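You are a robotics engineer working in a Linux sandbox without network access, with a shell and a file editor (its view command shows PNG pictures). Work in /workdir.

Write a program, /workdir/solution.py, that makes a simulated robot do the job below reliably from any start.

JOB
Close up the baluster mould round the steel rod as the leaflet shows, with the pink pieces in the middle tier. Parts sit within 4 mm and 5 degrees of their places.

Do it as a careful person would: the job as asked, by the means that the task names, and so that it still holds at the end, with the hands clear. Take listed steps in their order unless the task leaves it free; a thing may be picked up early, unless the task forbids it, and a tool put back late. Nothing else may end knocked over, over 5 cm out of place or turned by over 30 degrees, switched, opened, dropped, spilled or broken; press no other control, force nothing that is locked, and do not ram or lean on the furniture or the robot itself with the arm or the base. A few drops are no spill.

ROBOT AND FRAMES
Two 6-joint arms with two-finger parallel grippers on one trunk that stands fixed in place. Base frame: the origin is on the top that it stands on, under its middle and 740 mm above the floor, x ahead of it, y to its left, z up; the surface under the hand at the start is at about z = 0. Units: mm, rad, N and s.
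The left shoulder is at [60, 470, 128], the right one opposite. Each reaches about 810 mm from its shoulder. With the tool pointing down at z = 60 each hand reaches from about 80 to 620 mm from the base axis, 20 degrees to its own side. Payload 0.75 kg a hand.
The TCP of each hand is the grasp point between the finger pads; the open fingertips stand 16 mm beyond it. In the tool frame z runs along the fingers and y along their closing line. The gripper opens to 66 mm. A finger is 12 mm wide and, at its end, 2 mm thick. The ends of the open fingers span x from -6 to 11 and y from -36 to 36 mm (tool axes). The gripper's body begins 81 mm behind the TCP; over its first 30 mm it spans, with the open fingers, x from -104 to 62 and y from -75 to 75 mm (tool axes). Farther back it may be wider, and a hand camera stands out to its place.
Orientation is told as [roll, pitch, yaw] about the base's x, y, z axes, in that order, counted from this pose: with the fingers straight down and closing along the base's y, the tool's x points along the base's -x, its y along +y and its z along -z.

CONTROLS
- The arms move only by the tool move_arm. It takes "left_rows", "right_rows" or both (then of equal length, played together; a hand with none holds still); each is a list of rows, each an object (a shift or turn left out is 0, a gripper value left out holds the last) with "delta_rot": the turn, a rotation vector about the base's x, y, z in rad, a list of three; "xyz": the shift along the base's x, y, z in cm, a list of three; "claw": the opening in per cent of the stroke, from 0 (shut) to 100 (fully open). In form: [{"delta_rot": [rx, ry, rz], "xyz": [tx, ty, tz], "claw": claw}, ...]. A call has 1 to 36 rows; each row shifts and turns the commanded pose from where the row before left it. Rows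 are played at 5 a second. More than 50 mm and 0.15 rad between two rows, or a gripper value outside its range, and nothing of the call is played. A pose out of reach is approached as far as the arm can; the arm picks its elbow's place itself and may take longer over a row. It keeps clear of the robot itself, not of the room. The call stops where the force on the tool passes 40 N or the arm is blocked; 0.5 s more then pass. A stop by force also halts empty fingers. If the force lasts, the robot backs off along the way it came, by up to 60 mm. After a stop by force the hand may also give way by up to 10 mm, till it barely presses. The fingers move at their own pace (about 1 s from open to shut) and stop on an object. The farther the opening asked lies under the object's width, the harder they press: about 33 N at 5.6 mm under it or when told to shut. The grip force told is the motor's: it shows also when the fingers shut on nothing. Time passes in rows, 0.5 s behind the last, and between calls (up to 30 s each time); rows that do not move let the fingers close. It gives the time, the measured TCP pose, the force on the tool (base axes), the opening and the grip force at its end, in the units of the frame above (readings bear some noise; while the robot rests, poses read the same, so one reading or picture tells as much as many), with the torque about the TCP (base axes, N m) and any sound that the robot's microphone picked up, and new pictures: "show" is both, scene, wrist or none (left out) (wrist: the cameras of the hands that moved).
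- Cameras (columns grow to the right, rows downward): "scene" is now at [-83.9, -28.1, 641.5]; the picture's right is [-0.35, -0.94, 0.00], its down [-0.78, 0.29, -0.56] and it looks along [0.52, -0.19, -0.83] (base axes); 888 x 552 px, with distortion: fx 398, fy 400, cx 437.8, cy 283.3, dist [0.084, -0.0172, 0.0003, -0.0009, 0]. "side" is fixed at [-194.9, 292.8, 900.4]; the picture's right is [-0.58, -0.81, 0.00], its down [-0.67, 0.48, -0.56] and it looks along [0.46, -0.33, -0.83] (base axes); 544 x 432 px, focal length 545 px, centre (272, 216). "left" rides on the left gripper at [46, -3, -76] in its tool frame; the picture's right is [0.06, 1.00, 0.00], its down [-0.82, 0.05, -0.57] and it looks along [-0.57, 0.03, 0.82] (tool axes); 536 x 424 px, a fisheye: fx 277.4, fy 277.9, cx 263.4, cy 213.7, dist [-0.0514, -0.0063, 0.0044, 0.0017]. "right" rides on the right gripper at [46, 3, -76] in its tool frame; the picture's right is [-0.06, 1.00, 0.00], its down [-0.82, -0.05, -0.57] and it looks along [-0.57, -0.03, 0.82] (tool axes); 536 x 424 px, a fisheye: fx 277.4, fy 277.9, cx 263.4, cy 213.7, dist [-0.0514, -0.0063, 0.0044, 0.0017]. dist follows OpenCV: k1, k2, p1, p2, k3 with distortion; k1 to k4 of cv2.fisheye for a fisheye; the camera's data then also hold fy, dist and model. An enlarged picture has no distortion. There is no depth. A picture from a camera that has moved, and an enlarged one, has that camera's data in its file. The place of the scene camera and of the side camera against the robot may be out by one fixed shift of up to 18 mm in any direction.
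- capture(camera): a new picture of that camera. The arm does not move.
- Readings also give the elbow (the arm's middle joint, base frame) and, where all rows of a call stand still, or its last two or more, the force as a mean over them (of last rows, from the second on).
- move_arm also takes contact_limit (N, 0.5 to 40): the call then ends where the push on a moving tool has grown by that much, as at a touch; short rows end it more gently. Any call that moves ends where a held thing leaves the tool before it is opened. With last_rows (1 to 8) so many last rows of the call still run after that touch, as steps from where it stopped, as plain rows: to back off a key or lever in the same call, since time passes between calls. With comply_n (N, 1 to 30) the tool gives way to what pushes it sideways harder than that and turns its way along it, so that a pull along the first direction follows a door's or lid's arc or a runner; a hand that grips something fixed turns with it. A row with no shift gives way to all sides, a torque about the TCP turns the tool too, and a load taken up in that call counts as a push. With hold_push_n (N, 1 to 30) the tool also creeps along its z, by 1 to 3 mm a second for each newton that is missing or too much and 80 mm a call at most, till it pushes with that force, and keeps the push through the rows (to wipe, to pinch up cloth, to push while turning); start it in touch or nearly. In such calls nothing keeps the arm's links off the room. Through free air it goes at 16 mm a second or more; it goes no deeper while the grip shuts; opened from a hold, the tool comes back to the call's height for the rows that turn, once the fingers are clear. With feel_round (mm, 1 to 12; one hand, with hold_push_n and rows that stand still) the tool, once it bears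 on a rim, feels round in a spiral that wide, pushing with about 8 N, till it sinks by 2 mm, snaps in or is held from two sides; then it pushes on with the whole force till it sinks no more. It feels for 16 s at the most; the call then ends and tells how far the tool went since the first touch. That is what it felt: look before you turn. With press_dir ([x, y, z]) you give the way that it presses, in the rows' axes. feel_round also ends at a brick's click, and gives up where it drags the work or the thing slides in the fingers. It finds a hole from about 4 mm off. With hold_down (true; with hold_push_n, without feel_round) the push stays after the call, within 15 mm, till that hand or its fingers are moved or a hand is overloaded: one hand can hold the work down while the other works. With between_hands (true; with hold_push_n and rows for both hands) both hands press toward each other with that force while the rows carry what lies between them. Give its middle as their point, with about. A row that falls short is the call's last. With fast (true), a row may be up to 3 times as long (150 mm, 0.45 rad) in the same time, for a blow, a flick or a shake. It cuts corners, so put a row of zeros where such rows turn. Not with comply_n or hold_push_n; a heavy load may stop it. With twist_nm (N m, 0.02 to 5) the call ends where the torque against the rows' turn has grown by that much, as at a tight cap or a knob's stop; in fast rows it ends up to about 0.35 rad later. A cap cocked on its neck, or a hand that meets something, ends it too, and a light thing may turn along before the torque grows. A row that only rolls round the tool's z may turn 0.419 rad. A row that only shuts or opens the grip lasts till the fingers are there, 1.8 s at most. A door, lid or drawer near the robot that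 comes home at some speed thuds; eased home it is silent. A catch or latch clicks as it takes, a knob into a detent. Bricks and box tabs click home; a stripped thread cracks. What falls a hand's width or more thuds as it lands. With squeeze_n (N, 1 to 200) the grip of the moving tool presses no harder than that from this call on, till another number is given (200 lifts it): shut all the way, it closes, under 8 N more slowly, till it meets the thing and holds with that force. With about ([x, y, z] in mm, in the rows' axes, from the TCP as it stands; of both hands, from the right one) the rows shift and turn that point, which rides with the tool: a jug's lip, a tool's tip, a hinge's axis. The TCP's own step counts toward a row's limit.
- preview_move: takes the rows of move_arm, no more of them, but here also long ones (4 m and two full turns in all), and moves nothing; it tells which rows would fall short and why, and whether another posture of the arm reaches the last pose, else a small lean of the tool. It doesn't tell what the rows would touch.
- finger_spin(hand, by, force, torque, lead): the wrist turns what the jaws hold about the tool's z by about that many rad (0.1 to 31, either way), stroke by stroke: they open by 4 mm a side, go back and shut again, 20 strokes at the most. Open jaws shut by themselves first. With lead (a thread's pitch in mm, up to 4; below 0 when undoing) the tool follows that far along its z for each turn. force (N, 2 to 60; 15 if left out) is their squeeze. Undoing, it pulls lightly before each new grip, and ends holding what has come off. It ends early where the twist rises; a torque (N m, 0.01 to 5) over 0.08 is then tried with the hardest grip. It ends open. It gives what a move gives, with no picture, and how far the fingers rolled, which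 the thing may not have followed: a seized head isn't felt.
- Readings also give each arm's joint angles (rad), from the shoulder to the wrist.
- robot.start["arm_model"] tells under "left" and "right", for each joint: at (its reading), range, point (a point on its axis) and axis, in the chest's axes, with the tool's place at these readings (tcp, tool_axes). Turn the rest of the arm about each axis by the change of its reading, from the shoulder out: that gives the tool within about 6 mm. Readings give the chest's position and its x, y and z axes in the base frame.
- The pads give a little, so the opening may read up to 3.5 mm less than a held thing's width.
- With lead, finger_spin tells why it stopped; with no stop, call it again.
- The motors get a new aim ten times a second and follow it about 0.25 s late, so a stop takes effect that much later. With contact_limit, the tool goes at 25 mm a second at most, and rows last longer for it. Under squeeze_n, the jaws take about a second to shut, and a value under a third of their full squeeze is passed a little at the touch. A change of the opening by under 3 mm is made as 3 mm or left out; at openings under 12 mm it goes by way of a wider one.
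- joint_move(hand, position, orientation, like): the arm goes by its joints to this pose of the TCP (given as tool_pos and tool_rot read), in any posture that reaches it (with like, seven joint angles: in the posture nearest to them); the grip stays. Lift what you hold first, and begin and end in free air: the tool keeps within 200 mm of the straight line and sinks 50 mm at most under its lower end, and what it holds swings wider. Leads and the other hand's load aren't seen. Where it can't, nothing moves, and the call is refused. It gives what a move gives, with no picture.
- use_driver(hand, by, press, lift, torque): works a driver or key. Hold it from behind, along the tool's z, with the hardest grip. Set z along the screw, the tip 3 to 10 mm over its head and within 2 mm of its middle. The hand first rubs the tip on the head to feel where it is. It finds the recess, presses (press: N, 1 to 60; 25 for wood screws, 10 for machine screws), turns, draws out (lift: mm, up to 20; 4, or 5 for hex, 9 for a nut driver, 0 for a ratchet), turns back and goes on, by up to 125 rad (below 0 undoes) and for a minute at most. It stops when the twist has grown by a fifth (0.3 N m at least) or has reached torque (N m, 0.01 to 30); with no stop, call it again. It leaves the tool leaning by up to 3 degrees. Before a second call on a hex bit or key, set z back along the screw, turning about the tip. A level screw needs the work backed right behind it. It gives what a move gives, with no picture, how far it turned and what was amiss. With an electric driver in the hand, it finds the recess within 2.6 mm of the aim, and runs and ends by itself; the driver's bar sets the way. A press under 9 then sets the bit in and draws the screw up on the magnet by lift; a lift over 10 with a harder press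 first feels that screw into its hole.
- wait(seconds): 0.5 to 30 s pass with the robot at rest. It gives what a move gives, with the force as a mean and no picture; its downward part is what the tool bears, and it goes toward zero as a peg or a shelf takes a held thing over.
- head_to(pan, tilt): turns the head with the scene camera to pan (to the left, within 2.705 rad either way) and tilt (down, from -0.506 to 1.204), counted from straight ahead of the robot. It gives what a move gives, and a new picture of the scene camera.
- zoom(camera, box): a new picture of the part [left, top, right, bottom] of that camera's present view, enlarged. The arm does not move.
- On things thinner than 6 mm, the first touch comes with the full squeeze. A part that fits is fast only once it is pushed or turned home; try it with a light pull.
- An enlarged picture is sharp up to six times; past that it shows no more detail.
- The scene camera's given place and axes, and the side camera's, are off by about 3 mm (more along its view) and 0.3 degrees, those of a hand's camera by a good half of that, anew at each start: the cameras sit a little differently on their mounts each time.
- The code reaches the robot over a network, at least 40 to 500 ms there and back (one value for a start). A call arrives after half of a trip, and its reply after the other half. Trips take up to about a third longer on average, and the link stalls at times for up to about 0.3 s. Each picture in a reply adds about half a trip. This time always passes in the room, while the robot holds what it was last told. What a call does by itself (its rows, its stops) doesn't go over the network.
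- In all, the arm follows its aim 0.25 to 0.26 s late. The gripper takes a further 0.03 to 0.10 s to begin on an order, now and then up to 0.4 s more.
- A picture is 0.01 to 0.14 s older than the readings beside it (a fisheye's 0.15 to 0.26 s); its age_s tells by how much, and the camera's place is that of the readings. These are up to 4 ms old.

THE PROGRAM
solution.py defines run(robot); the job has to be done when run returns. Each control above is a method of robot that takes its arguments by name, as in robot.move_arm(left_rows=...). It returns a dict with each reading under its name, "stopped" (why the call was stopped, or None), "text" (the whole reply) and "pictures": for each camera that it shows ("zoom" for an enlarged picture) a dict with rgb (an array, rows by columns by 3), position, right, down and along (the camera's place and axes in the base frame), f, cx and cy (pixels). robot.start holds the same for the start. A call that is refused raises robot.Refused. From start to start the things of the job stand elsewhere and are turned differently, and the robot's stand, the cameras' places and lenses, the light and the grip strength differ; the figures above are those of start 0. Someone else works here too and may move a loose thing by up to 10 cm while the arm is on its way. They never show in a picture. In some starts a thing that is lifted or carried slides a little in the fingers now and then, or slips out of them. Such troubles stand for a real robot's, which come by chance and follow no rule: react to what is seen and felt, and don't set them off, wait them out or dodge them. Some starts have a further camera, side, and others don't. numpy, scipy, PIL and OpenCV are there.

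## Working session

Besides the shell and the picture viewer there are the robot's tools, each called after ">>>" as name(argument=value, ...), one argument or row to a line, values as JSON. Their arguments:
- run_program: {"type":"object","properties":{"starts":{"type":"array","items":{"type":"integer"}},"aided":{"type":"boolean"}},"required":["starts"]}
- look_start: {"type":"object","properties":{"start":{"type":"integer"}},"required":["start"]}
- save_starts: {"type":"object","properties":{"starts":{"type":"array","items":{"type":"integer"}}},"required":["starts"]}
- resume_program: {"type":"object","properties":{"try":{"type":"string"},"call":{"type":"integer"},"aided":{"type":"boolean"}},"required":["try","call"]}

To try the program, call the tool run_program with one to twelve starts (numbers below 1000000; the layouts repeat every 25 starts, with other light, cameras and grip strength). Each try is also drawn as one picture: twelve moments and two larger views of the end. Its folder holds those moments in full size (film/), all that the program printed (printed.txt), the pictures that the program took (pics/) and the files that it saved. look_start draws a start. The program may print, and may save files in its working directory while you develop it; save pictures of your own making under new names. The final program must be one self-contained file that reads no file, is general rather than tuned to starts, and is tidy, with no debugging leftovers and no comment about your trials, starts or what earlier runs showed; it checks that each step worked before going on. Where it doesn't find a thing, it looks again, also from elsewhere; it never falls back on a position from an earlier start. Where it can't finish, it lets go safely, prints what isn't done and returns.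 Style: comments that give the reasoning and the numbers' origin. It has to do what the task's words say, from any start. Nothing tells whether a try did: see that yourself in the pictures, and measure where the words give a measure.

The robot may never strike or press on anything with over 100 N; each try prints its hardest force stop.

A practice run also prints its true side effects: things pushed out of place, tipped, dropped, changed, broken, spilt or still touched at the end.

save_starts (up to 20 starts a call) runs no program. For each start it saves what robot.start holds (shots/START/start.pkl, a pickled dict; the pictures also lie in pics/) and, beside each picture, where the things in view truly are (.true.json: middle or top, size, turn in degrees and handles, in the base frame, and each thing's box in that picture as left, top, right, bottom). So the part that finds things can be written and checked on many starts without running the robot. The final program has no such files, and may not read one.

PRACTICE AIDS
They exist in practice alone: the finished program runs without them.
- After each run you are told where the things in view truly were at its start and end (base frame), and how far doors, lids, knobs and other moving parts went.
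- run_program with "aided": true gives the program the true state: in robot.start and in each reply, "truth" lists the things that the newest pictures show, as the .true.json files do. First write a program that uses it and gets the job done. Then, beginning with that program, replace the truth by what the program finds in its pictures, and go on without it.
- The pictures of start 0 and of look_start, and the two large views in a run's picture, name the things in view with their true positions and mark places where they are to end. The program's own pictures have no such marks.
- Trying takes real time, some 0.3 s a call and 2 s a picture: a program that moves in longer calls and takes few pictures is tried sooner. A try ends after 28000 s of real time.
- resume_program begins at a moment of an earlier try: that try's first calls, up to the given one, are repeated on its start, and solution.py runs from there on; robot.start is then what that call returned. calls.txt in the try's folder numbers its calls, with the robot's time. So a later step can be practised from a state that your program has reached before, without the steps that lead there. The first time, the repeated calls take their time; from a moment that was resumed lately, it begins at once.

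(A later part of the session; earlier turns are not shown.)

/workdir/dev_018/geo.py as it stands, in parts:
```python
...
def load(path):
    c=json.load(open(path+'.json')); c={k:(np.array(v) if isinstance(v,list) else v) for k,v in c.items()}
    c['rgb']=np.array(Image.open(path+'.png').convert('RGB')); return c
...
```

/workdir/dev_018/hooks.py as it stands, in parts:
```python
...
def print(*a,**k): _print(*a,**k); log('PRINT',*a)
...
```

View /workdir/runs/020_start59/film.png

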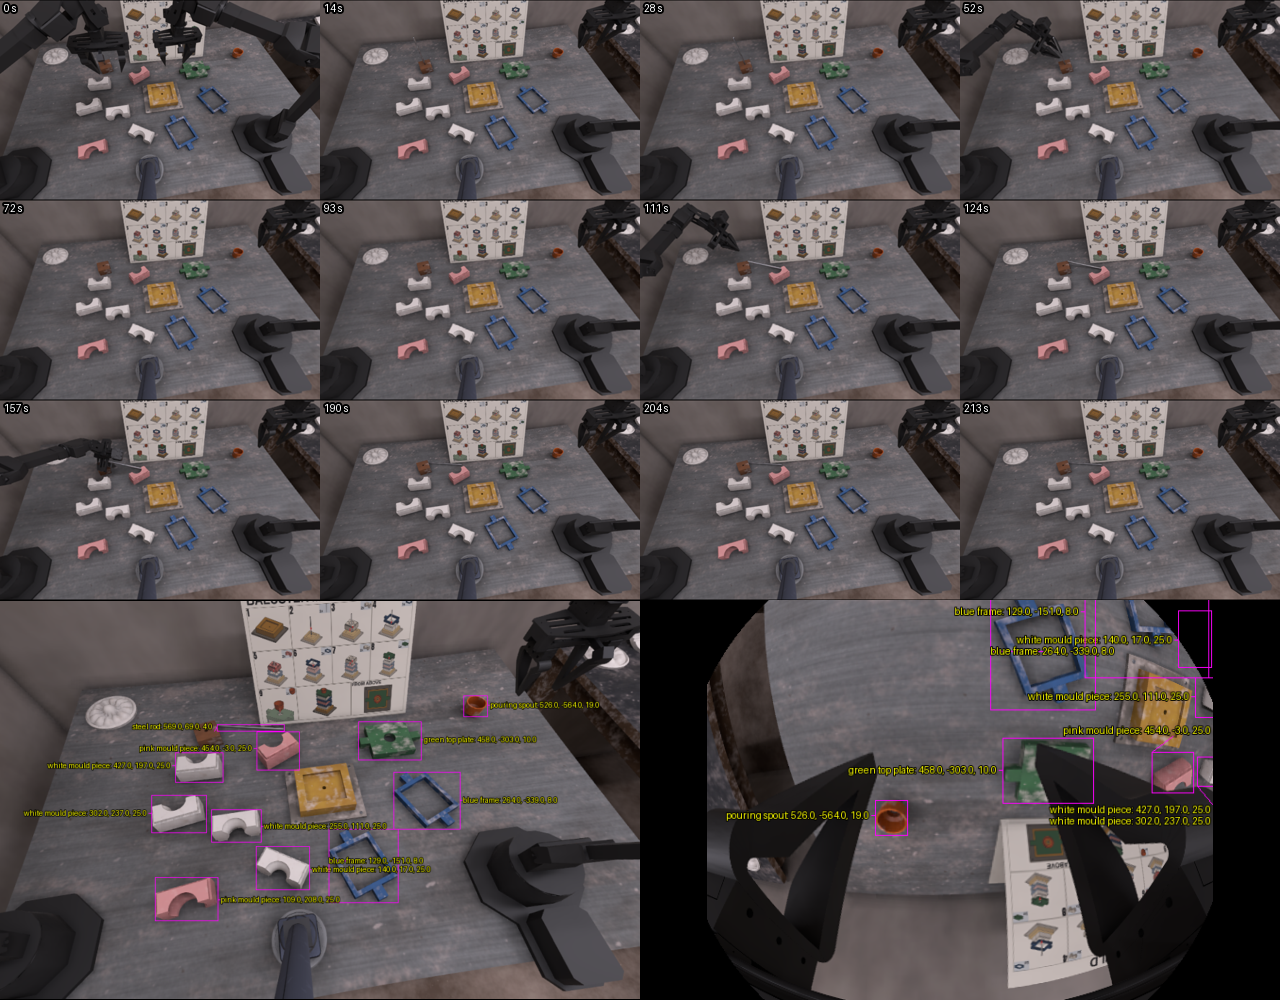

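```bash
cd /workdir; cat mont.sh; ./mont.sh 020_start59 39 46 63 80; sed -n 40,90p runs/020_start59/calls.txt | cut -c1-220; python3 - <<'E'
import pickle,numpy as np
f=open('runs/020_start59/rec.pkl','rb')
np.set_printoptions(precision=1,suppress=True,linewidth=200)
while True:
    try: n,name,k,r,c=pickle.load(f)
    except EOFError: break
    if 39<=n<=86:
        rows=k.get('left_rows',[])
        print(n,len(rows),r['time_s'],r['left_tool_pos'],np.round(r['left_tool_rot'],2).tolist(),'cmd',c[0][:3,3],'F',r['left_ft_force'],r['left_opening'],r['stopped'],r['left_joint angles'])
        if n in(64,): print(r['text']); print(k)
E
```

```text
#!/bin/bash
# mont.sh run n1 n2 ... : stack overlays
d=$1; shift
python3 - "$d" "$@" <<'P'
import sys,glob
from PIL import Image, ImageDraw
d=glob.glob('/workdir/runs/'+sys.argv[1]+'*')[0]
ims=[]
for n in sys.argv[2:]:
    im=Image.open(f'{d}/o{int(n):04d}.jpg'); ImageDraw.Draw(im).text((5,5),n,fill=(255,255,0)); ims.append(im)
cols=1 if len(ims)<=2 else 2; w=max(i.width for i in ims); h=max(i.height for i in ims)
o=Image.new('RGB',(w*cols,h*((len(ims)+cols-1)//cols)))
for k,i in enumerate(ims): o.paste(i,(w*(k%cols),h*(k//cols)))
if cols==2: o=o.resize((o.width*2//3,o.height*2//3),Image.LANCZOS)
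o.save('/workdir/v/t.jpg',quality=90)
P
40 57.3 s move_arm
41 58.7 s move_arm
42 60.3 s move_arm
43 61.6 s move_arm
44 64.5 s move_arm
45 65.2 s move_arm
46 65.4 s zoom
47 72.0 s move_arm
48 72.1 s zoom
49 72.3 s zoom
50 72.5 s zoom
51 72.8 s zoom
52 73.0 s zoom
53 73.2 s zoom
54 73.5 s zoom
55 73.7 s zoom
56 74.0 s zoom
57 74.2 s zoom
58 74.4 s zoom
59 74.6 s capture
60 75.0 s zoom
61 81.9 s move_arm
62 82.7 s move_arm
63 82.9 s zoom
64 86.7 s move_arm
65 93.5 s move_arm
66 93.6 s zoom
67 93.8 s zoom
68 94.0 s zoom
69 94.2 s zoom
70 94.5 s zoom
71 94.7 s zoom
72 94.9 s zoom
73 95.1 s zoom
74 95.4 s zoom
75 95.6 s zoom
76 95.9 s zoom
77 96.0 s capture
78 101.5 s move_arm
79 102.2 s move_arm
80 102.4 s zoom
81 105.7 s move_arm
82 106.5 s move_arm
83 106.6 s zoom
84 110.7 s move_arm
85 113.7 s move_arm
86 121.3 s move_arm
87 121.4 s zoom
88 121.6 s zoom
89 121.8 s zoom
90 122.1 s zoom
40 4 57.3 [547.5, 177.5, 101.2] [-0.01, -0.67, -1.85] cmd [549.1 175.4 124.2] F [7.9, -2.6, -3.2] 33.9 None [0.321, 0.782, 0.0, 0.923, 0.674, 1.445, -1.623]
41 4 58.7 [547.0, 179.3, 102.1] [-0.01, -0.67, -1.85] cmd [548.6 176.2 124.6] F [-10.5, 2.9, -6.5] 33.9 None [0.318, 0.782, 0.0, 0.923, 0.674, 1.454, -1.621]
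42 4 60.3 [547.7, 178.4, 101.9] [-0.0, -0.67, -1.85] cmd [549.  176.8 126.8] F [19.1, -5.9, -0.4] 33.9 None [0.319, 0.782, 0.0, 0.925, 0.674, 1.447, -1.627]
43 2 61.6 [547.7, 178.7, 101.8] [-0.01, -0.67, -1.85] cmd [548.7 175.7 128. ] F [12.3, -3.5, 0.7] 7.0 None [0.319, 0.78, 0.0, 0.925, 0.672, 1.447, -1.623]
44 11 64.5 [546.8, 178.9, 163.8] [-0.01, -0.66, -1.85] cmd [548.7 175.7 128. ] F [-4.1, 1.7, -1.3] 7.0 None [0.319, 0.766, 0.0, 0.745, 0.665, 1.602, -1.499]
45 1 65.2 [546.8, 178.9, 163.8] [-0.01, -0.66, -1.85] cmd [546.9 177.1 179.9] F [-2.7, 1.8, -1.6] 7.0 None [0.319, 0.766, 0.0, 0.745, 0.663, 1.602, -1.499]
47 23 72.0 [310.3, 469.1, 279.9] [-0.0, -0.01, 0.0] cmd [546.9 177.1 179.9] F [5.4, 0.8, 3.2] 7.0 None [0.0, -0.354, 0.0, 1.759, 0.003, 1.724, 0.002]
61 29 81.9 [321.7, -94.6, 157.6] [-0.04, -0.67, -2.06] cmd [310.  468.3 284.7] F [13.9, -18.8, 5.7] 7.0 None [0.953, 0.846, 0.0, 0.616, 0.614, 1.41, -1.134]
62 1 82.7 [321.6, -94.6, 157.6] [-0.04, -0.67, -2.06] cmd [321.5 -94.5 175.9] F [7.9, -12.9, 4.0] 7.0 None [0.953, 0.846, 0.0, 0.616, 0.614, 1.41, -1.134]
64 6 86.7 [318.9, -97.0, 157.8] [0.04, -0.67, -2.1] cmd [321.5 -94.5 175.9] F [8.8, -11.9, 14.2] 7.0 None [0.967, 0.789, 0.0, 0.724, 0.6, 1.318, -1.187]
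time_s: 86.7
left_tool_pos: [318.9, -97.0, 157.8]
left_tool_rot: [0.04, -0.67, -2.105]
left_ft_force: [8.8, -11.9, 14.2]
left_torque: [0.25, 0.48, -0.22]
left_opening: 7.0
left_finger_force: 32.2
left_joint angles: [0.967, 0.789, 0.0, 0.724, 0.6, 1.318, -1.187]
left_elbow: [205.1, 259.9, 297.0]
right_tool_pos: [310.7, -470.9, 276.6]
right_tool_rot: [-0.002, -0.007, -0.002]
right_ft_force: [-0.5, -0.4, 0.5]
right_torque: [0.01, -0.01, 0.02]
right_opening: 66.1
right_finger_force: 0.0
right_joint angles: [-0.002, -0.351, 0.0, 1.768, -0.002, 1.717, -0.002]
right_elbow: [13.0, -470.1, 430.1]
left joints allow a turn about the tool's z of: [1.745, -4.189]
chest position: [-0.1, -0.1, 128.1]
chest axes: [[1.0, 0.0, 0.0001], [0.0, 1.0, 0.0], [-0.0001, 0.0, 1.0]]
head pan, tilt: [-0.152, 1.042]
{'left_rows': [{'xyz': [-0.18333625975877793, 0.049310997900984435, 0.20246636880650898], 'delta_rot': [-0.00890629603778039, -0.024672194989444503, -0.001252388735489299]}, {'xyz': [0.030916726898186652, -0.0682050368479807, -0.8294864158985007], 'delta_rot': [0.0025533405228533525, -0.015077501717759269, 0.0007907951485436664]}, {'xyz': [0.03034368255848676, -0.06773678615947461, -0.8301400505195773], 'delta_rot': [0.0025620560519100622, -0.015084598104879377, 0.0007996074361415194]}, {'xyz': [0.0, 0.0, 0.0], 'delta_rot': [0.0, 0.0, 0.0]}, {'xyz': [0.0, 0.0, 0.0], 'delta_rot': [0.0, -1.387778780781446e-17, 0.0]}, {'xyz': [0.1386554901785871, -0.03868303149401982, -0.6178858970013152], 'delta_rot': [0.006863058145842817, 0.006134410962525289, 0.0020005752905540453]}]}
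65 29 93.5 [312.9, 472.6, 269.6] [0.01, 0.02, 0.0] cmd [321.7 -95.8 155.1] F [6.0, -0.6, -1.3] 7.0 None [-0.003, -0.328, 0.0, 1.772, -0.009, 1.721, -0.005]
78 23 101.5 [545.6, 177.5, 167.8] [0.03, -0.63, -1.88] cmd [311.8 472.1 277.4] F [-14.9, 4.7, -4.3] 7.0 None [0.332, 0.735, 0.0, 0.777, 0.632, 1.569, -1.513]
79 1 102.2 [545.6, 177.4, 167.8] [0.03, -0.63, -1.88] cmd [547.1 174.8 180.4] F [-13.4, 4.9, -3.6] 7.0 None [0.332, 0.735, 0.0, 0.777, 0.632, 1.569, -1.513]
81 7 105.7 [556.7, 172.8, 163.2] [0.05, -0.7, -1.88] cmd [547.1 174.8 180.4] F [-17.1, 4.6, 10.4] 7.3 None [0.314, 0.784, 0.0, 0.73, 0.702, 1.56, -1.534]
82 1 106.5 [556.7, 172.8, 163.2] [0.05, -0.7, -1.88] cmd [561.6 177.1 150.4] F [-17.3, 4.6, 10.7] 7.3 None [0.314, 0.785, 0.0, 0.728, 0.702, 1.56, -1.534]
84 16 110.7 [558.5, 178.9, 125.3] [0.0, -0.67, -1.86] cmd [561.6 177.1 150.4] F [-5.2, 1.9, -0.4] 0.0 stopped in row 9 (left hand): the held thing left the tool; the commanded pose is now the measured one [0.312, 0.822, 0.0, 0.773, 0.67, 1.534, -1.566]
85 12 113.7 [571.3, 210.0, 169.6] [0.02, -0.67, -1.87] cmd [558.5 178.9 125.3] F [6.6, -2.6, 3.3] 0.0 None [0.253, 0.852, 0.0, 0.567, 0.674, 1.696, -1.515]
86 34 121.3 [315.0, 468.8, 284.2] [0.03, 0.02, -0.02] cmd [570.2 210.6 166.4] F [4.4, -0.8, 0.8] 0.0 None [0.028, -0.318, 0.0, 1.714, -0.03, 1.763, 0.002]
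```

View /workdir/v/t.jpg

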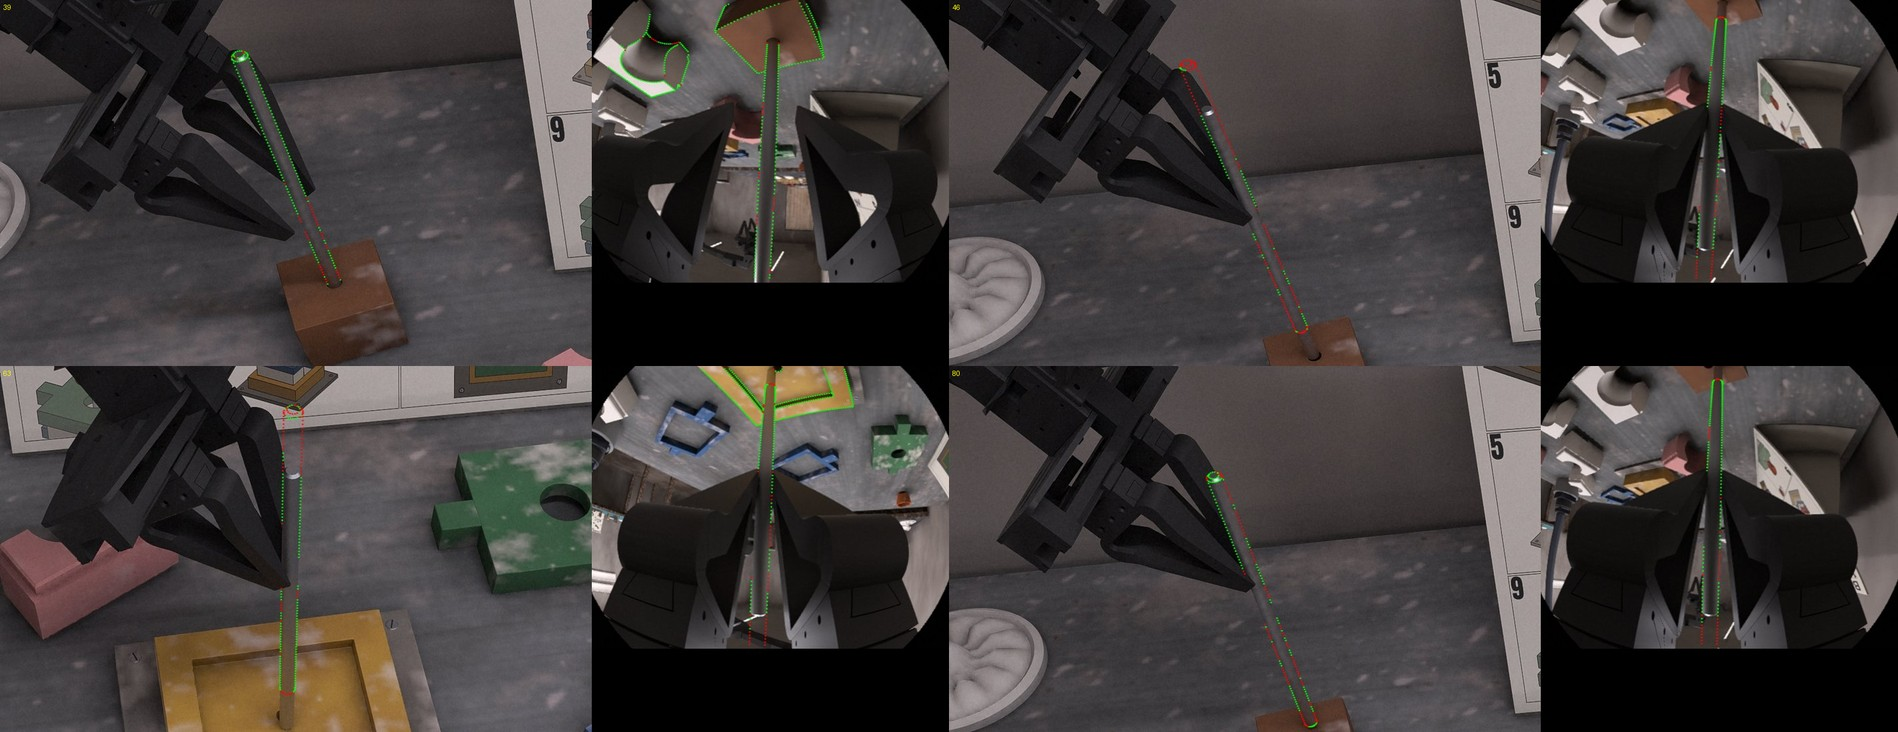

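```bash
cd /workdir; sed -n 95,300p dev/c_vision.py
```

```text
        rays = self.rays(pixels)
        return self.eye + rays * (z - self.eye[2]) / np.minimum(rays[:, 2:], -1e-3)

    def scale(self, point):
        """Pixels a millimetre at this point."""
        return self.focal[0] / norm(point - self.eye)


def sample(image, pixels):
    grid = pixels.reshape(len(pixels), -1, 2).astype(np.float32)
    values = cv2.remap(image, grid[..., 0], grid[..., 1], cv2.INTER_LINEAR, borderMode=cv2.BORDER_REPLICATE)
    return values.reshape(pixels.shape[:-1] + image.shape[2:])


RAY_STEPS = np.r_[0.6, 1.2, 2, 3, np.arange(4.5, 30, 1.5), np.arange(30, 130, 3.0), np.arange(130, 250, 6.0),
                  np.arange(250, 560, 20.0)]


def unhidden(points, eye, bodies):
    """Which points no body, given as (shape, pose), hides from the eye."""
    length = np.linalg.norm(eye - points, axis=1, keepdims=True)
    rays = (eye - points) / length
    free = np.ones(len(points), bool)
    for shape, T in bodies:
        # Only the steps inside a ball round the body are tested.
        toward = apply(T, shape.middle) - points
        nearest = np.sum(toward * rays, 1, keepdims=True)
        chord = (shape.reach + 1) ** 2 - np.sum(toward ** 2, 1, keepdims=True) + nearest ** 2
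        ray, step = np.nonzero(((RAY_STEPS - nearest) ** 2 < chord) & (RAY_STEPS < 0.85 * length) & free[:, None])
        free[ray[shape.solid(apply(inv(T), points[ray] + rays[ray] * RAY_STEPS[step, None]))]] = False
    return free


class Edges:
    """The edges of a part that one view can see, with how they move in the picture when the part does."""

    def __init__(self, view, shape, T, others, about):
        points, tangents = shape.edges(apply(inv(T), view.eye))
        world = apply(T, points)
        keep = view.shows(view.project(world))
        keep[keep] = unhidden(world[keep], view.eye, [(shape, T)] + list(others))
        world, tangents = world[keep], tangents[keep] @ T[:3, :3].T
        along = view.project(world + 0.5 * tangents) - view.project(world - 0.5 * tangents)
        length = np.linalg.norm(along, axis=1)
        clear = length > 0.25 * view.scale(about)  # an edge seen end on tells nothing
        self.view, self.local, world = view, points[keep][clear], world[clear]
        self.pixels = view.project(world)
        self.along = along[clear] / length[clear, None]
        self.normal = self.along @ np.array([[0.0, 1.0], [-1.0, 0.0]])
        shift = np.stack([view.project(world + 0.5 * e) - view.project(world - 0.5 * e) for e in np.eye(3)], -1)
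        self.motion = np.concatenate([shift, np.cross((world - about)[:, None], shift)], -1)
        self.across = np.einsum("nk,nkj->nj", self.normal, self.motion)

    def peaks(self, span):
        """Colour steps within `span` pixels across each edge point: their offsets, and weights from 0 to 1."""
        offsets = np.arange(-span - 2, span + 3, dtype=float)
        grid = (self.pixels[:, None, None] + offsets[:, None, None] * self.normal[:, None, None]
                + np.array([-3, -1.5, 0, 1.5, 3])[:, None] * self.along[:, None, None])
        profile = sample(self.view.smooth, grid).mean(2)
        slope = np.linalg.norm(profile[:, 2:] - profile[:, :-2], axis=-1)
        before, here, after = slope[:, :-2], slope[:, 1:-1], slope[:, 2:]
        top = (here > before) & (here >= after)
        fine = 0.5 * (before - after) / np.minimum(before - 2 * here + after, -1e-6)
        # Grain and the table's streaks give steps of up to about 6 grey levels.
        return offsets[2:-2] + np.where(top, fine, 0), np.where(top, here ** 4 / (here ** 4 + 8.0 ** 4), 0)


class Fit:
    """A part's pose, the share of its visible edges that the picture bears out, and their number."""

    def __init__(self, T, support=0.0, count=0):
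        self.T, self.support, self.count = T, support, count

    def good(self, least=0.62):
        """A right fit has 0.7 to 0.9 of its edges borne out; the rest are too faint to see."""
        return self.support >= least and self.count >= 20


def spread(shift, turn_degrees):
    """How far a guess may be off along and about x, y, z (one sigma)."""
    return np.maximum(np.r_[np.broadcast_to(shift, 3), np.radians(np.broadcast_to(turn_degrees, 3))], 1e-5)


def refine(sights, about, sigma, drift=0.0, widths=(3.0, 2.0, 1.4, 1.0)):
    """Pull edges onto the nearest colour steps, by up to two rigid moves round the point `about`.

    A sight is (view, shape, pose, what may hide it, signs). The signs say how each move shifts that shape against
    that camera: +1 for the move of the part itself, -1 for the move of the hand that carries the camera.
    `sigma` holds the moves softly to zero, or to -`drift`. Returns the moves and a Fit for each sight.
    """
    moves = [np.eye(4)] * (len(sigma) // 6)
    fits = [Fit(sight[2]) for sight in sights]
    for width in widths:
        seen = []
        for fit, (view, shape, T, others, signs) in zip(fits, sights):
            for move, sign in zip(moves, signs):
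                T = {1: move, 0: np.eye(4), -1: inv(move)}[sign] @ T
            edges = Edges(view, shape, T, others, about)
            fit.support, fit.count = 0.0, len(edges.pixels)
            if fit.count:
                seen.append((fit, np.kron(signs, edges.across), *edges.peaks(int(3 * width) + 1)))
        step = np.zeros(len(sigma))
        for _ in range(8):
            stiffness, pull = np.diag(sigma ** -2.0), -(drift + step) / sigma ** 2
            for fit, J, offsets, strength in seen:
                miss = offsets - (J @ step)[:, None]
                likely = strength * np.exp(-0.5 * (miss / width) ** 2)
                best = np.arange(len(J)), likely.argmax(1)
                weighted = J.T * likely[best] / 1.5 ** 2  # points on one edge share their error: 1.5 pixels each
                stiffness, pull = stiffness + weighted @ J, pull + weighted @ miss[best]
                fit.support = float(likely[best].mean())
            step += np.linalg.solve(stiffness, pull)
        moves = [nudged(move, part, about) for move, part in zip(moves, step.reshape(-1, 6))]
        drift = drift + step
    return moves, fits


def polish(view, shape, T, sigma, others=(), drift=0.0, widths=(3.0, 2.0, 1.4, 1.0)):
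    """`refine` for one part in one picture."""
    (move,), (fit,) = refine([(view, shape, T, others, (1,))], apply(T, shape.middle), sigma, drift, widths)
    fit.T = move @ T
    return fit


def search(view, shape, guess, sigma, others=(), pivot=None):
    """Fits of the part round a rough guess, best first: an annealed swarm of poses on the edge maps, then `refine`.

    The guess's turn is uncertain about `pivot`, which for a hand's camera is the hand and not the part.
    """
    about = apply(guess, shape.middle)
    edges = Edges(view, shape, guess, others, about)
    if len(edges.pixels) < 12:
        return [Fit(guess)]
    rng = np.random.default_rng(len(edges.pixels))
    some = rng.permutation(len(edges.pixels))[:160]
    pixels, motion = edges.pixels[some], edges.motion[some].reshape(-1, 6)
    kind = np.round(np.arctan2(edges.normal[some, 1], edges.normal[some, 0]) * 8 / np.pi).astype(int) % 8
    gaps = view.edge_gaps(shape.colour)
    root = np.diag(sigma)
    if pivot is not None:
        root[:3, 3:] = np.cross(root[3:, 3:].T, about - pivot).T
    # Stir the swarm by equal amounts in the picture, whichever way the pose changes.
    stiffness = root.T @ motion.T @ motion @ root / len(pixels)

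    def merit(swarm, width):
        at = pixels + (swarm @ root.T @ motion.T).reshape(len(swarm), -1, 2)
        u, v = np.moveaxis(np.clip(np.round(at), 0, view.size - 1).astype(int), -1, 0)
        return (1 / (1 + (gaps[kind, v, u] / width) ** 2)).mean(1) - 0.004 * (swarm ** 2).sum(1)

    swarm = rng.normal(size=(4000, 6)) * 1.2
    swarm[0] = 0
    widths = np.geomspace(np.clip(0.3 * np.sqrt(np.trace(stiffness)), 3, 14), 1.8, 9)
    score = merit(swarm, widths[0])
    tribes = []
    while len(tribes) < 6 and score.max() > -9:
        tribes.append(swarm[score.argmax()])
        apart = swarm - tribes[-1]
        score[np.einsum("ni,ij,nj->n", apart, stiffness, apart) < (1.5 * widths[0]) ** 2] = -10
    found = []
    for leader in tribes:
        kin = leader[None]
        for width in widths:
            stir = np.linalg.cholesky(np.linalg.inv(stiffness / (0.55 * width) ** 2 + 4 * np.eye(6)))
            kin = np.r_[kin, kin[rng.integers(len(kin), size=300)] + rng.normal(size=(300, 6)) @ stir.T]
            score = merit(kin, width)
            kin = kin[np.argsort(-score)[:10]]
        found.append((score.max(), kin[0]))
    found.sort(key=lambda f: -f[0])
    loose = np.sqrt((root ** 2).sum(1))
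    fits = [polish(view, shape, nudged(guess, root @ step, about), loose, others, root @ step, (4, 3, 2, 1.4, 1))
            for step in [np.zeros(6)] + [step for _, step in found[:3]]]
    return sorted(fits, key=lambda fit: -fit.support)


def silhouette(pixels, size):
    """The patch that these closely set pixels cover."""
    patch = np.zeros(size[::-1], np.uint8)
    patch[tuple(pixels[np.all((pixels >= 0) & (pixels < size), 1)].T[::-1])] = 1
    return cv2.morphologyEx(patch, cv2.MORPH_CLOSE, np.ones((5, 5)))


def patches(view, colour):
    """Where a wide picture may show a thing of this paint."""
    value = view.hsv[..., 2]
    if colour == "white":  # in an arm's shadow white is no brighter than the lit table, so compare it nearby
        return (view.hsv[..., 1] < 0.13) & (value > 1.35 / 80 * cv2.medianBlur(np.uint8(value * 80), 81).clip(55))
    if colour == "steel":  # as grey as the table, the rod shows only as a streak of gleam and shade, 4 pixels wide
        return view.paint(colour) & (abs(value * 80 / cv2.medianBlur(np.uint8(value * 80), 11).clip(40) - 1) > 0.08)
    if colour == "paper":  # fill in the drawings
        return cv2.morphologyEx(view.paint(colour).astype(np.uint8), cv2.MORPH_CLOSE, np.ones((1, 45)))
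    return view.paint(colour)


def sightings(view, shape, stances, within, known=()):
    """Rough poses of a part in a wide picture, best first: its silhouette is slid over its paint.

    `stances` are the poses tried, all round the origin; `within` tells which places on the table count.
    What the `known` bodies cover is left out.
    """
    rim = 300
    mask = patches(view, shape.colour)
    mask = np.pad(mask.astype(np.float32), rim, constant_values=0.4)  # what can't be seen speaks neither way
    for other, T in known:
        pixels = np.round(view.project(apply(T, other.filling))).astype(int) + rim
        mask[silhouette(pixels, view.size + 2 * rim) > 0] = 0.25
    level = apply(stances[0], shape.middle)[2]
```

```bash
cd /workdir; cat dev/f_plan.py
```

```text
# ----------------------------------------------------------------------------- planning
class Part:
    def __init__(self, name, shape, T):
        self.name, self.shape, self.T = name, shape, T

    @property
    def middle(self):
        return apply(self.T, self.shape.middle)

    @property
    def bottom(self):
        return apply(self.T, self.shape.points)[:, 2].min()


def bodies(parts):
    return [(part.shape, part.T) for part in parts]


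class Room:
    """What an arm must keep off: the table, the robot's own stands and a box round each part."""

    # The camera's pole with its foot, and each arm's foot plate and turret, measured on pictures.
    STANDS = [((-50, -50, 0), (50, 50, 70)), ((-60, -25, 0), (25, 25, 700))] + [
        ((60 - r, y - r, 0), (60 + r, y + r, top)) for y in (-470, 470) for r, top in ((100, 20), (75, 180))]

    def __init__(self, parts):
        boxes = [(np.eye(4), low, high) for low, high in self.STANDS]
        boxes += [(part.T, low, high) for part in parts for low, high in part.shape.boxes]
        self.frames = np.array([inv(T @ pose(np.add(low, high) / 2)) for T, low, high in boxes])
        self.halves = np.array([np.subtract(high, low) / 2 for _, low, high in boxes])

    def gaps(self, points):
        """Each point's distance from the nearest box; below zero inside one."""
        local = points @ self.frames[:, :3, :3].transpose(0, 2, 1) + self.frames[:, None, :3, 3]
        beyond = abs(local) - self.halves[:, None]
        return (np.linalg.norm(beyond.clip(0), axis=-1) + beyond.max(-1).clip(None, 0)).min(0)

    def clearance(self, arm, q, points):
        """The least room round the forearm (40 mm thick each way) and these points of the tool frame."""
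        placed = apply(arm.corrected(arm.chain.forward(q)), points)
        forearm = np.linspace(*arm.chain.links(q), 12)
        return min(self.gaps(placed).min(), placed[:, 2].min(), self.gaps(forearm).min() - 40)


BODY = Hand(0).body_points()


def hand_points(opening, shape=None, held=None):
    """Points on the hand, and on a part that it holds, in the tool frame."""
    load = [apply(held, box_points(low, high, 14)) for low, high in shape.boxes] if shape else []
    return np.concatenate([Hand(opening).finger_points(), BODY, *load])


def route(arm, start, goal, room, points, margin=28.0):
    """Postures that lead to `goal` as low as keeps `margin` of room: the readings may be 20 mm out on the way.

    The hand rises at both ends to one level, and is drawn in there as far as the arm's reach or the room asks.
    """
    def least(a, b):
        count = int(abs(b - a).max() / 0.04) + 2
        return min(room.clearance(arm, q, points) for q in np.linspace(a, b, count))

    @cache
    def via(end, level, tuck):
        """The raised posture at one end, and the room to spare on the way up. An end may itself be in a tight spot."""
        q = (start, goal)[end]
        T, inward = arm.chain.forward(q), -np.array([np.cos(q[0]), np.sin(q[0]), 0])
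        up = arm.chain.inverse(shifted(T, UP * max(level - T[2, 3], 0) + inward * tuck), q)
        if arm.chain.slack(up) < min(0.02, arm.chain.slack(q) - 0.01):
            return up, -np.inf
        return up, least(q, up) - min(margin, room.clearance(arm, q, points) - 2)

    lowest = min(arm.chain.forward(q)[2, 3] for q in (start, goal))
    tucks = (0, 50, 110, 180, -60)
    options = [(level, a, b) for level in np.arange(lowest, 420, 25) for a in tucks for b in tucks]
    best = (-0.5 * margin, None)
    for level, a, b in sorted(options, key=lambda option: option[0] + 0.4 * (abs(option[1]) + abs(option[2]))):
        vias, spares = zip(via(0, level, a), via(1, level, b))
        if min(spares) > best[0] + 1:
            spare = min(*spares, least(*vias) - margin)
            if spare >= 0:
                return [*vias, goal]
            best = max(best, (spare - 1, [*vias, goal]), key=first)
    if best[1] is None:
        raise Setback(f"the {arm.side} arm finds no clear way")
    return best[1]


def leaning(tips, lean, camera_up):
    """A grasp that closes along y with the fingertips at `tips`, the hand leaning toward +x by `lean` degrees."""
    R = rot([0, np.radians(lean), 0]) @ FINGERS_DOWN
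    if (lean >= 0) != camera_up:
        R = R @ rot(UP * np.pi)
    return pose(np.array(tips) - 16 * R[:, 2], R)


def turns(count):
    return [flat(0, 0, 0, 2 * np.pi * k / count) for k in range(count)]


def end_over_end(shape):
    """The half turn about y that swaps a part's top and foot."""
    return nudged(STILL, np.array([0, 0, 0, 0, np.pi, 0]), shape.middle)


def resting(shape, roll=0, pitch=0):
    """A part rolled about x, then pitched about y (degrees), lying on the table with its middle over the origin."""
    part = Part("", shape, pose(rotation=Rotation.from_euler("xy", (roll, pitch), degrees=True).as_matrix()))
    return shifted(part.T, -np.r_[part.middle[:2], part.bottom])


# How a kind of part is taken and put. grasps: (tool pose in the part's frame, cost). gap: the opening on the way
# in. width: what the opening reads in a good grip, the part's width less the pads' give. alike: turns that leave
# the part looking the same. lift: how far it goes straight up when picked. If it is only shifted, it is let go at
# the pose `rest` and comes to lie at `lands`.
Handling = namedtuple("Handling", "grasps gap width alike lift rest lands", defaults=(None, None))


def half_handling():
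    """A half is taken at one end, between its parting face and its back: no other flat faces fit the fingers.

    The tips go to the middle of what the cavity leaves of the parting face, 6 mm below the spigot.
    """
    grasps = [(leaning((side * (41 - lean / 40), 22, 36), side * lean, up), abs(lean - 28) / 20 + 0.8 * (not up))
              for side in (1, -1) for lean in (4, 12, 20, 28, 36, 44) for up in (True, False)]
    return Handling(grasps, 60, (40, 47), [STILL, end_over_end(WHITE)], 45, resting(WHITE))


def lug_handling(shape):
    """A frame or the plate is taken across a lug; the tips stay 4 mm above the table."""
    grasps = [(leaning((69, 0, 4), lean, up), abs(lean - 25) / 30 + 0.2 * (not up))
              for lean in (0, 8, 16, 24, 32, 40) for up in (True, False)]
    return Handling(grasps, 42, (17, 23), turns(2), 40, resting(shape))


def spout_handling():
    """The spout is taken across its cone, with the pads past the middle."""
    grasps = [(leaning((-lean / 8, 0, 20), lean, up), abs(lean - 25) / 30 + 0.5 * (not up))
              for lean in (10, 20, 30, 40) for up in (True, False)]
    return Handling(grasps, 66, (45, 53), turns(12), 40, resting(SPOUT))


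def rod_handling():
    """The rod is taken low down and from the side, so that its top passes the hand's body and camera."""
    grasps = [(leaning((-3, 0, height), lean, False), abs(lean - 40) / 20 + (height - 70) / 30)
              for lean in (30, 35, 40, 45, 50) for height in (70, 80, 90)]
    grasps += [(leaning((-3, 0, height), lean, up), 3 + lean / 30)  # steep enough to take it off the table
               for lean in (50, 58, 66) for height in (70, 95, 120) for up in (True, False)]
    return Handling(grasps, 34, (3.5, 9), turns(12) + [end_over_end(ROD) @ turn for turn in turns(12)], 62,
                    resting(ROD, 0, 90))


HANDLING = {WHITE: half_handling(), PINK: half_handling(), FRAME: lug_handling(FRAME), PLATE: lug_handling(PLATE),
            SPOUT: spout_handling(), ROD: rod_handling()}


def turning(shape, rolls, tips, **changes):
    """For a part that has fallen by one of these `rolls`: a hand that leans 45 degrees can give it a quarter turn."""
    grasps = [(inv(resting(shape, roll)) @ leaning(tips, lean, up), abs(lean - 45) / 20 + 0.3 * (not up))
              for roll in rolls for lean in (5, 21, 29, 37, 45, 53, 61) for up in (True, False)]
    return HANDLING[shape]._replace(grasps=grasps, **changes)


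# The usual grasps also take a half that stands on its end, and a rod or spout that lies on its side. So a half on
# its face or back is stood on its end, held between top and foot; a spout on its rim is laid on its cone, which
# tapers by 6 degrees. The plate on its top is raised on a lug to 15 degrees past upright, and tips over.
TURNING = {shape: turning(shape, (90, -90), (30, 0, 24), gap=66, width=(46, 53), rest=resting(shape, 0, -90))
           for shape in (WHITE, PINK)}
TURNING[SPOUT] = turning(SPOUT, (180,), (-4, 0, 12), rest=resting(SPOUT, 180, -96))
TURNING[PLATE] = turning(PLATE, (180,), (69, 0, 6), rest=pose((70, 0, 0)) @ resting(PLATE, 180, -105),
                         lands=resting(PLATE))
STANDOFF = 75  # mm back along the fingers, where the hand first looks at a part


# Which arm takes which part how. A `cost` of 1 is a mild drawback, such as a lean 20 degrees off the best one.
# `start` is the part's pose as the grasp counts it, and `turn` takes the frame of `seat` to that count. `entry` is
# where the part arrives, as a shift in the seat's frame. `step` is the leaflet's step that this does, or None if
# the part is only shifted on the table.
Plan = namedtuple("Plan", "cost arm part way grasp start seat turn entry step")


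def strain(arm, poses):
    """The cost of holding the hand at these poses, which follow one another, and the first posture."""
    postures = [arm.joints(poses[0])]
    for T in poses[1:]:
        postures.append(arm.joints(T, postures[-1]))
    slack = min(map(arm.chain.slack, postures))
    return (np.inf if slack < 0.06 else 6 * max(0.3 - slack, 0)), postures


def crowding(room, arm, q, opening, target=None):
    """The cost of having little room round the fingers and the hand's body.

    Guided by its camera the hand comes within 2 mm at the fingers and 6 mm at its body; three times that is ample.
    """
    hand = arm.corrected(arm.chain.forward(q))
    fingers = apply(hand, Hand(opening).finger_points())
    if fingers[:, 2].min() < -4:  # a tip's corner may touch the table
        return np.inf
    fingers = room.gaps(fingers).min()
    body = room.clearance(arm, q, BODY)
    if target is not None:
        body = min(body, Room([target]).gaps(apply(hand, BODY)).min())
    if fingers < 0.5 or body < 6:
        return np.inf
    return max(5 - fingers, 0) / 2.5 + max(10 - fingers, 0) / 20 + max(20 - body, 0) / 8


def blindness(eye, arm, shape, T, hand):
    """The share of a part that the hand and its forearm hide from the scene camera."""
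    points = apply(T, shape.filling[::len(shape.filling) // 61])
    return 1 - unhidden(points, eye, arm.bodies(hand, 25)).mean()


def entries(step):
    """Where a part may arrive, 30 mm or more clear of the stack, as shifts in its seat's frame."""
    if step is None:
        return [(0, 0, 45)]
    if step.shape in (WHITE, PINK):  # from behind, since its cavity is open toward the rod
        return [(x, 48, 38) for x in (0, -45, 45)]
    return [(0, 0, 58)] if step.shape is ROD else [(0, 0, max(232 - step.height, 44))]  # the rod ends at 200


def arriving(T, seat, entry):
    return shifted(T, rot(UP * yaw_of(seat)) @ entry)


def from_above(way, T, grasp):
    """The turns of a part at T with which this grasp points the fingers down, give or take 70 degrees."""
    return [turn for turn in way.alike if (T @ turn @ grasp)[2, 2] < -0.34]


def ways_to_put(arm, shape, way, grasp, seat, step, room, eye):
    """For one grasp: (cost, the turn of the seat, the entry, the posture there)."""
    for turn in from_above(way, seat, grasp):
        hand = seat @ turn @ grasp
        for entry in entries(step):
            cost, postures = strain(arm, [hand @ pose((0, 0, -50)), hand, arriving(hand, seat, entry)])
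            if cost < np.inf:
                cost += crowding(room, arm, postures[1], np.mean(way.width) + 4) + 0.5 * abs(postures[1][3])
            if cost < np.inf:
                yield cost + 3 * blindness(eye, arm, shape, seat, hand) + abs(entry[0]) / 300, turn, entry, postures[-1]


def ways_to_take(arm, part, way, grasp, room, eye):
    """For one grasp: (cost, the part, its pose turned as the grasp counts it, the posture there)."""
    for turn in from_above(way, part.T, grasp):
        hand = part.T @ turn @ grasp
        cost, postures = strain(arm, [hand @ pose((0, 0, -STANDOFF)), hand, shifted(hand, UP * way.lift)])
        if cost < np.inf:
            cost += crowding(room, arm, postures[1], way.gap, part) + 0.3 * abs(postures[1][3])
        if cost < np.inf:
            cost += max(25 - room.clearance(arm, postures[0], hand_points(way.gap)), 0) / 5
            yield cost + blindness(eye, arm, part.shape, part.T, hand), part, part.T @ turn, postures[1]


def plans(arms, parts, way, seat, step, things, eye, mates=()):
    """Every way to bring one of these like parts to the seat. A finger may brush its `mates` there."""
    whole = Room([thing for thing in things if thing not in mates])
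    rooms = [Room([thing for thing in things if thing is not part]) for part in parts]
    found = []
    for arm in arms:
        for grasp, grasp_cost in way.grasps:
            takes = [take for part, room in zip(parts, rooms)
                     for take in ways_to_take(arm, part, way, grasp, room, eye)]
            puts = list(ways_to_put(arm, parts[0].shape, way, grasp, seat, step, whole, eye)) if takes else []
            for take_cost, part, start, q in takes if puts else ():
                costs = [put[0] + 0.25 * abs(put[3] - q).max() for put in puts]
                _, turn, entry, _ = puts[np.argmin(costs)]
                cost = grasp_cost + take_cost + min(costs)
                found.append(Plan(cost, arm, part, way, grasp, start, seat, turn, entry, step))
    return found
```

```bash
cd /workdir; cat /tmp/r2.py; cat dev/replay.txt; cat dev/ed.txt; grep -n "ROD" dev/b_shapes.py
```

```text
exec(open('/workdir/dev/tools.py').read()); exec(open('/workdir/dev/replay.txt').read())
job,plan=state(sys.argv[1],int(sys.argv[2])); job.plan=plan
class Stop(Exception): pass
_s=Job.sight_held
def sh(self,*a,**k):
    if _N[0]>int(sys.argv[3]): raise Stop
    return _s(self,*a,**k)
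Job.sight_held=sh
try: Fitting(job,plan).carry_out()
except Exception as e: print(repr(e))
# replay(run, first call): a robot that gives the recorded replies; state(run, cp): the job at a checkpoint
exec(open('/workdir/dev/idlib.txt').read())
import os,gzip
def pictures(run):
    R={r[0]:r for r in recs(run+'/rec.pkl')}; files=sorted((f[:-4] for f in glob.glob(run+'/pics/*.png') if not os.path.basename(f).startswith('000')),key=lambda f:int(os.path.basename(f).split('_')[0]))
    P={}
    for l in open(run+'/calls.txt'):
        k,name=int(l.split()[0]),l.split()[3]
        if name in('zoom','capture','head_to') or (k in R and R[k][2].get('show')): P[k]=files.pop(0) if files else None
    return R,P
class Replay:
    Refused=RuntimeError
    def __init__(s,run,k):
        s.R,s.P=pictures(run); s.k=k; pic=lambda n:load(f'{run}/pics/000_{n}')
        s.start=dict(FakeRobot(int(run.split('start')[1])%25).start)
    def __getattr__(s,name):
        def f(**a):
            s.k+=1; rep=dict(s.R[s.k][3]) if s.k in s.R else {}
            if s.k in s.P: rep['pictures']={s.P[s.k].split('_')[-1]:load(s.P[s.k])}
            return rep
        return f
def state(run,cp,hooks='/workdir/dev/hooks.py'):
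    run=glob.glob('/workdir/runs/'+run)[0]; os.makedirs('/tmp/rp',exist_ok=True); os.chdir('/tmp/rp')
    if 'restore' not in globals(): exec(open(hooks).read(),globals())
    job,extra=restore(Replay(run,cp),f'{run}/cp{cp:04d}.gz')
    if extra:
        part=job.loose[extra['part']]; plan=Plan(0,job.arms[extra['arm']],part,HANDLING[part.shape],*extra['rest'],job.steps_left[0]); return job,plan
    return job,None
class Ed:
    def __init__(s,p): s.p='/workdir/dev/'+p; s.s=open(s.p).read()
    def rep(s,a,b):
        assert s.s.count(a)==1,(s.s.count(a),a); s.s=s.s.replace(a,b); s.save()
    def span(s,a,b,new):
        i=s.s.index(a); j=s.s.index(b,i) if b else len(s.s); s.s=s.s[:i]+new+s.s[j:]; s.save()
    def save(s): open(s.p,'w').write(s.s)
225:ROD, HOLDER, LEAFLET = rod_shape(), holder_shape(), leaflet_shape()
```

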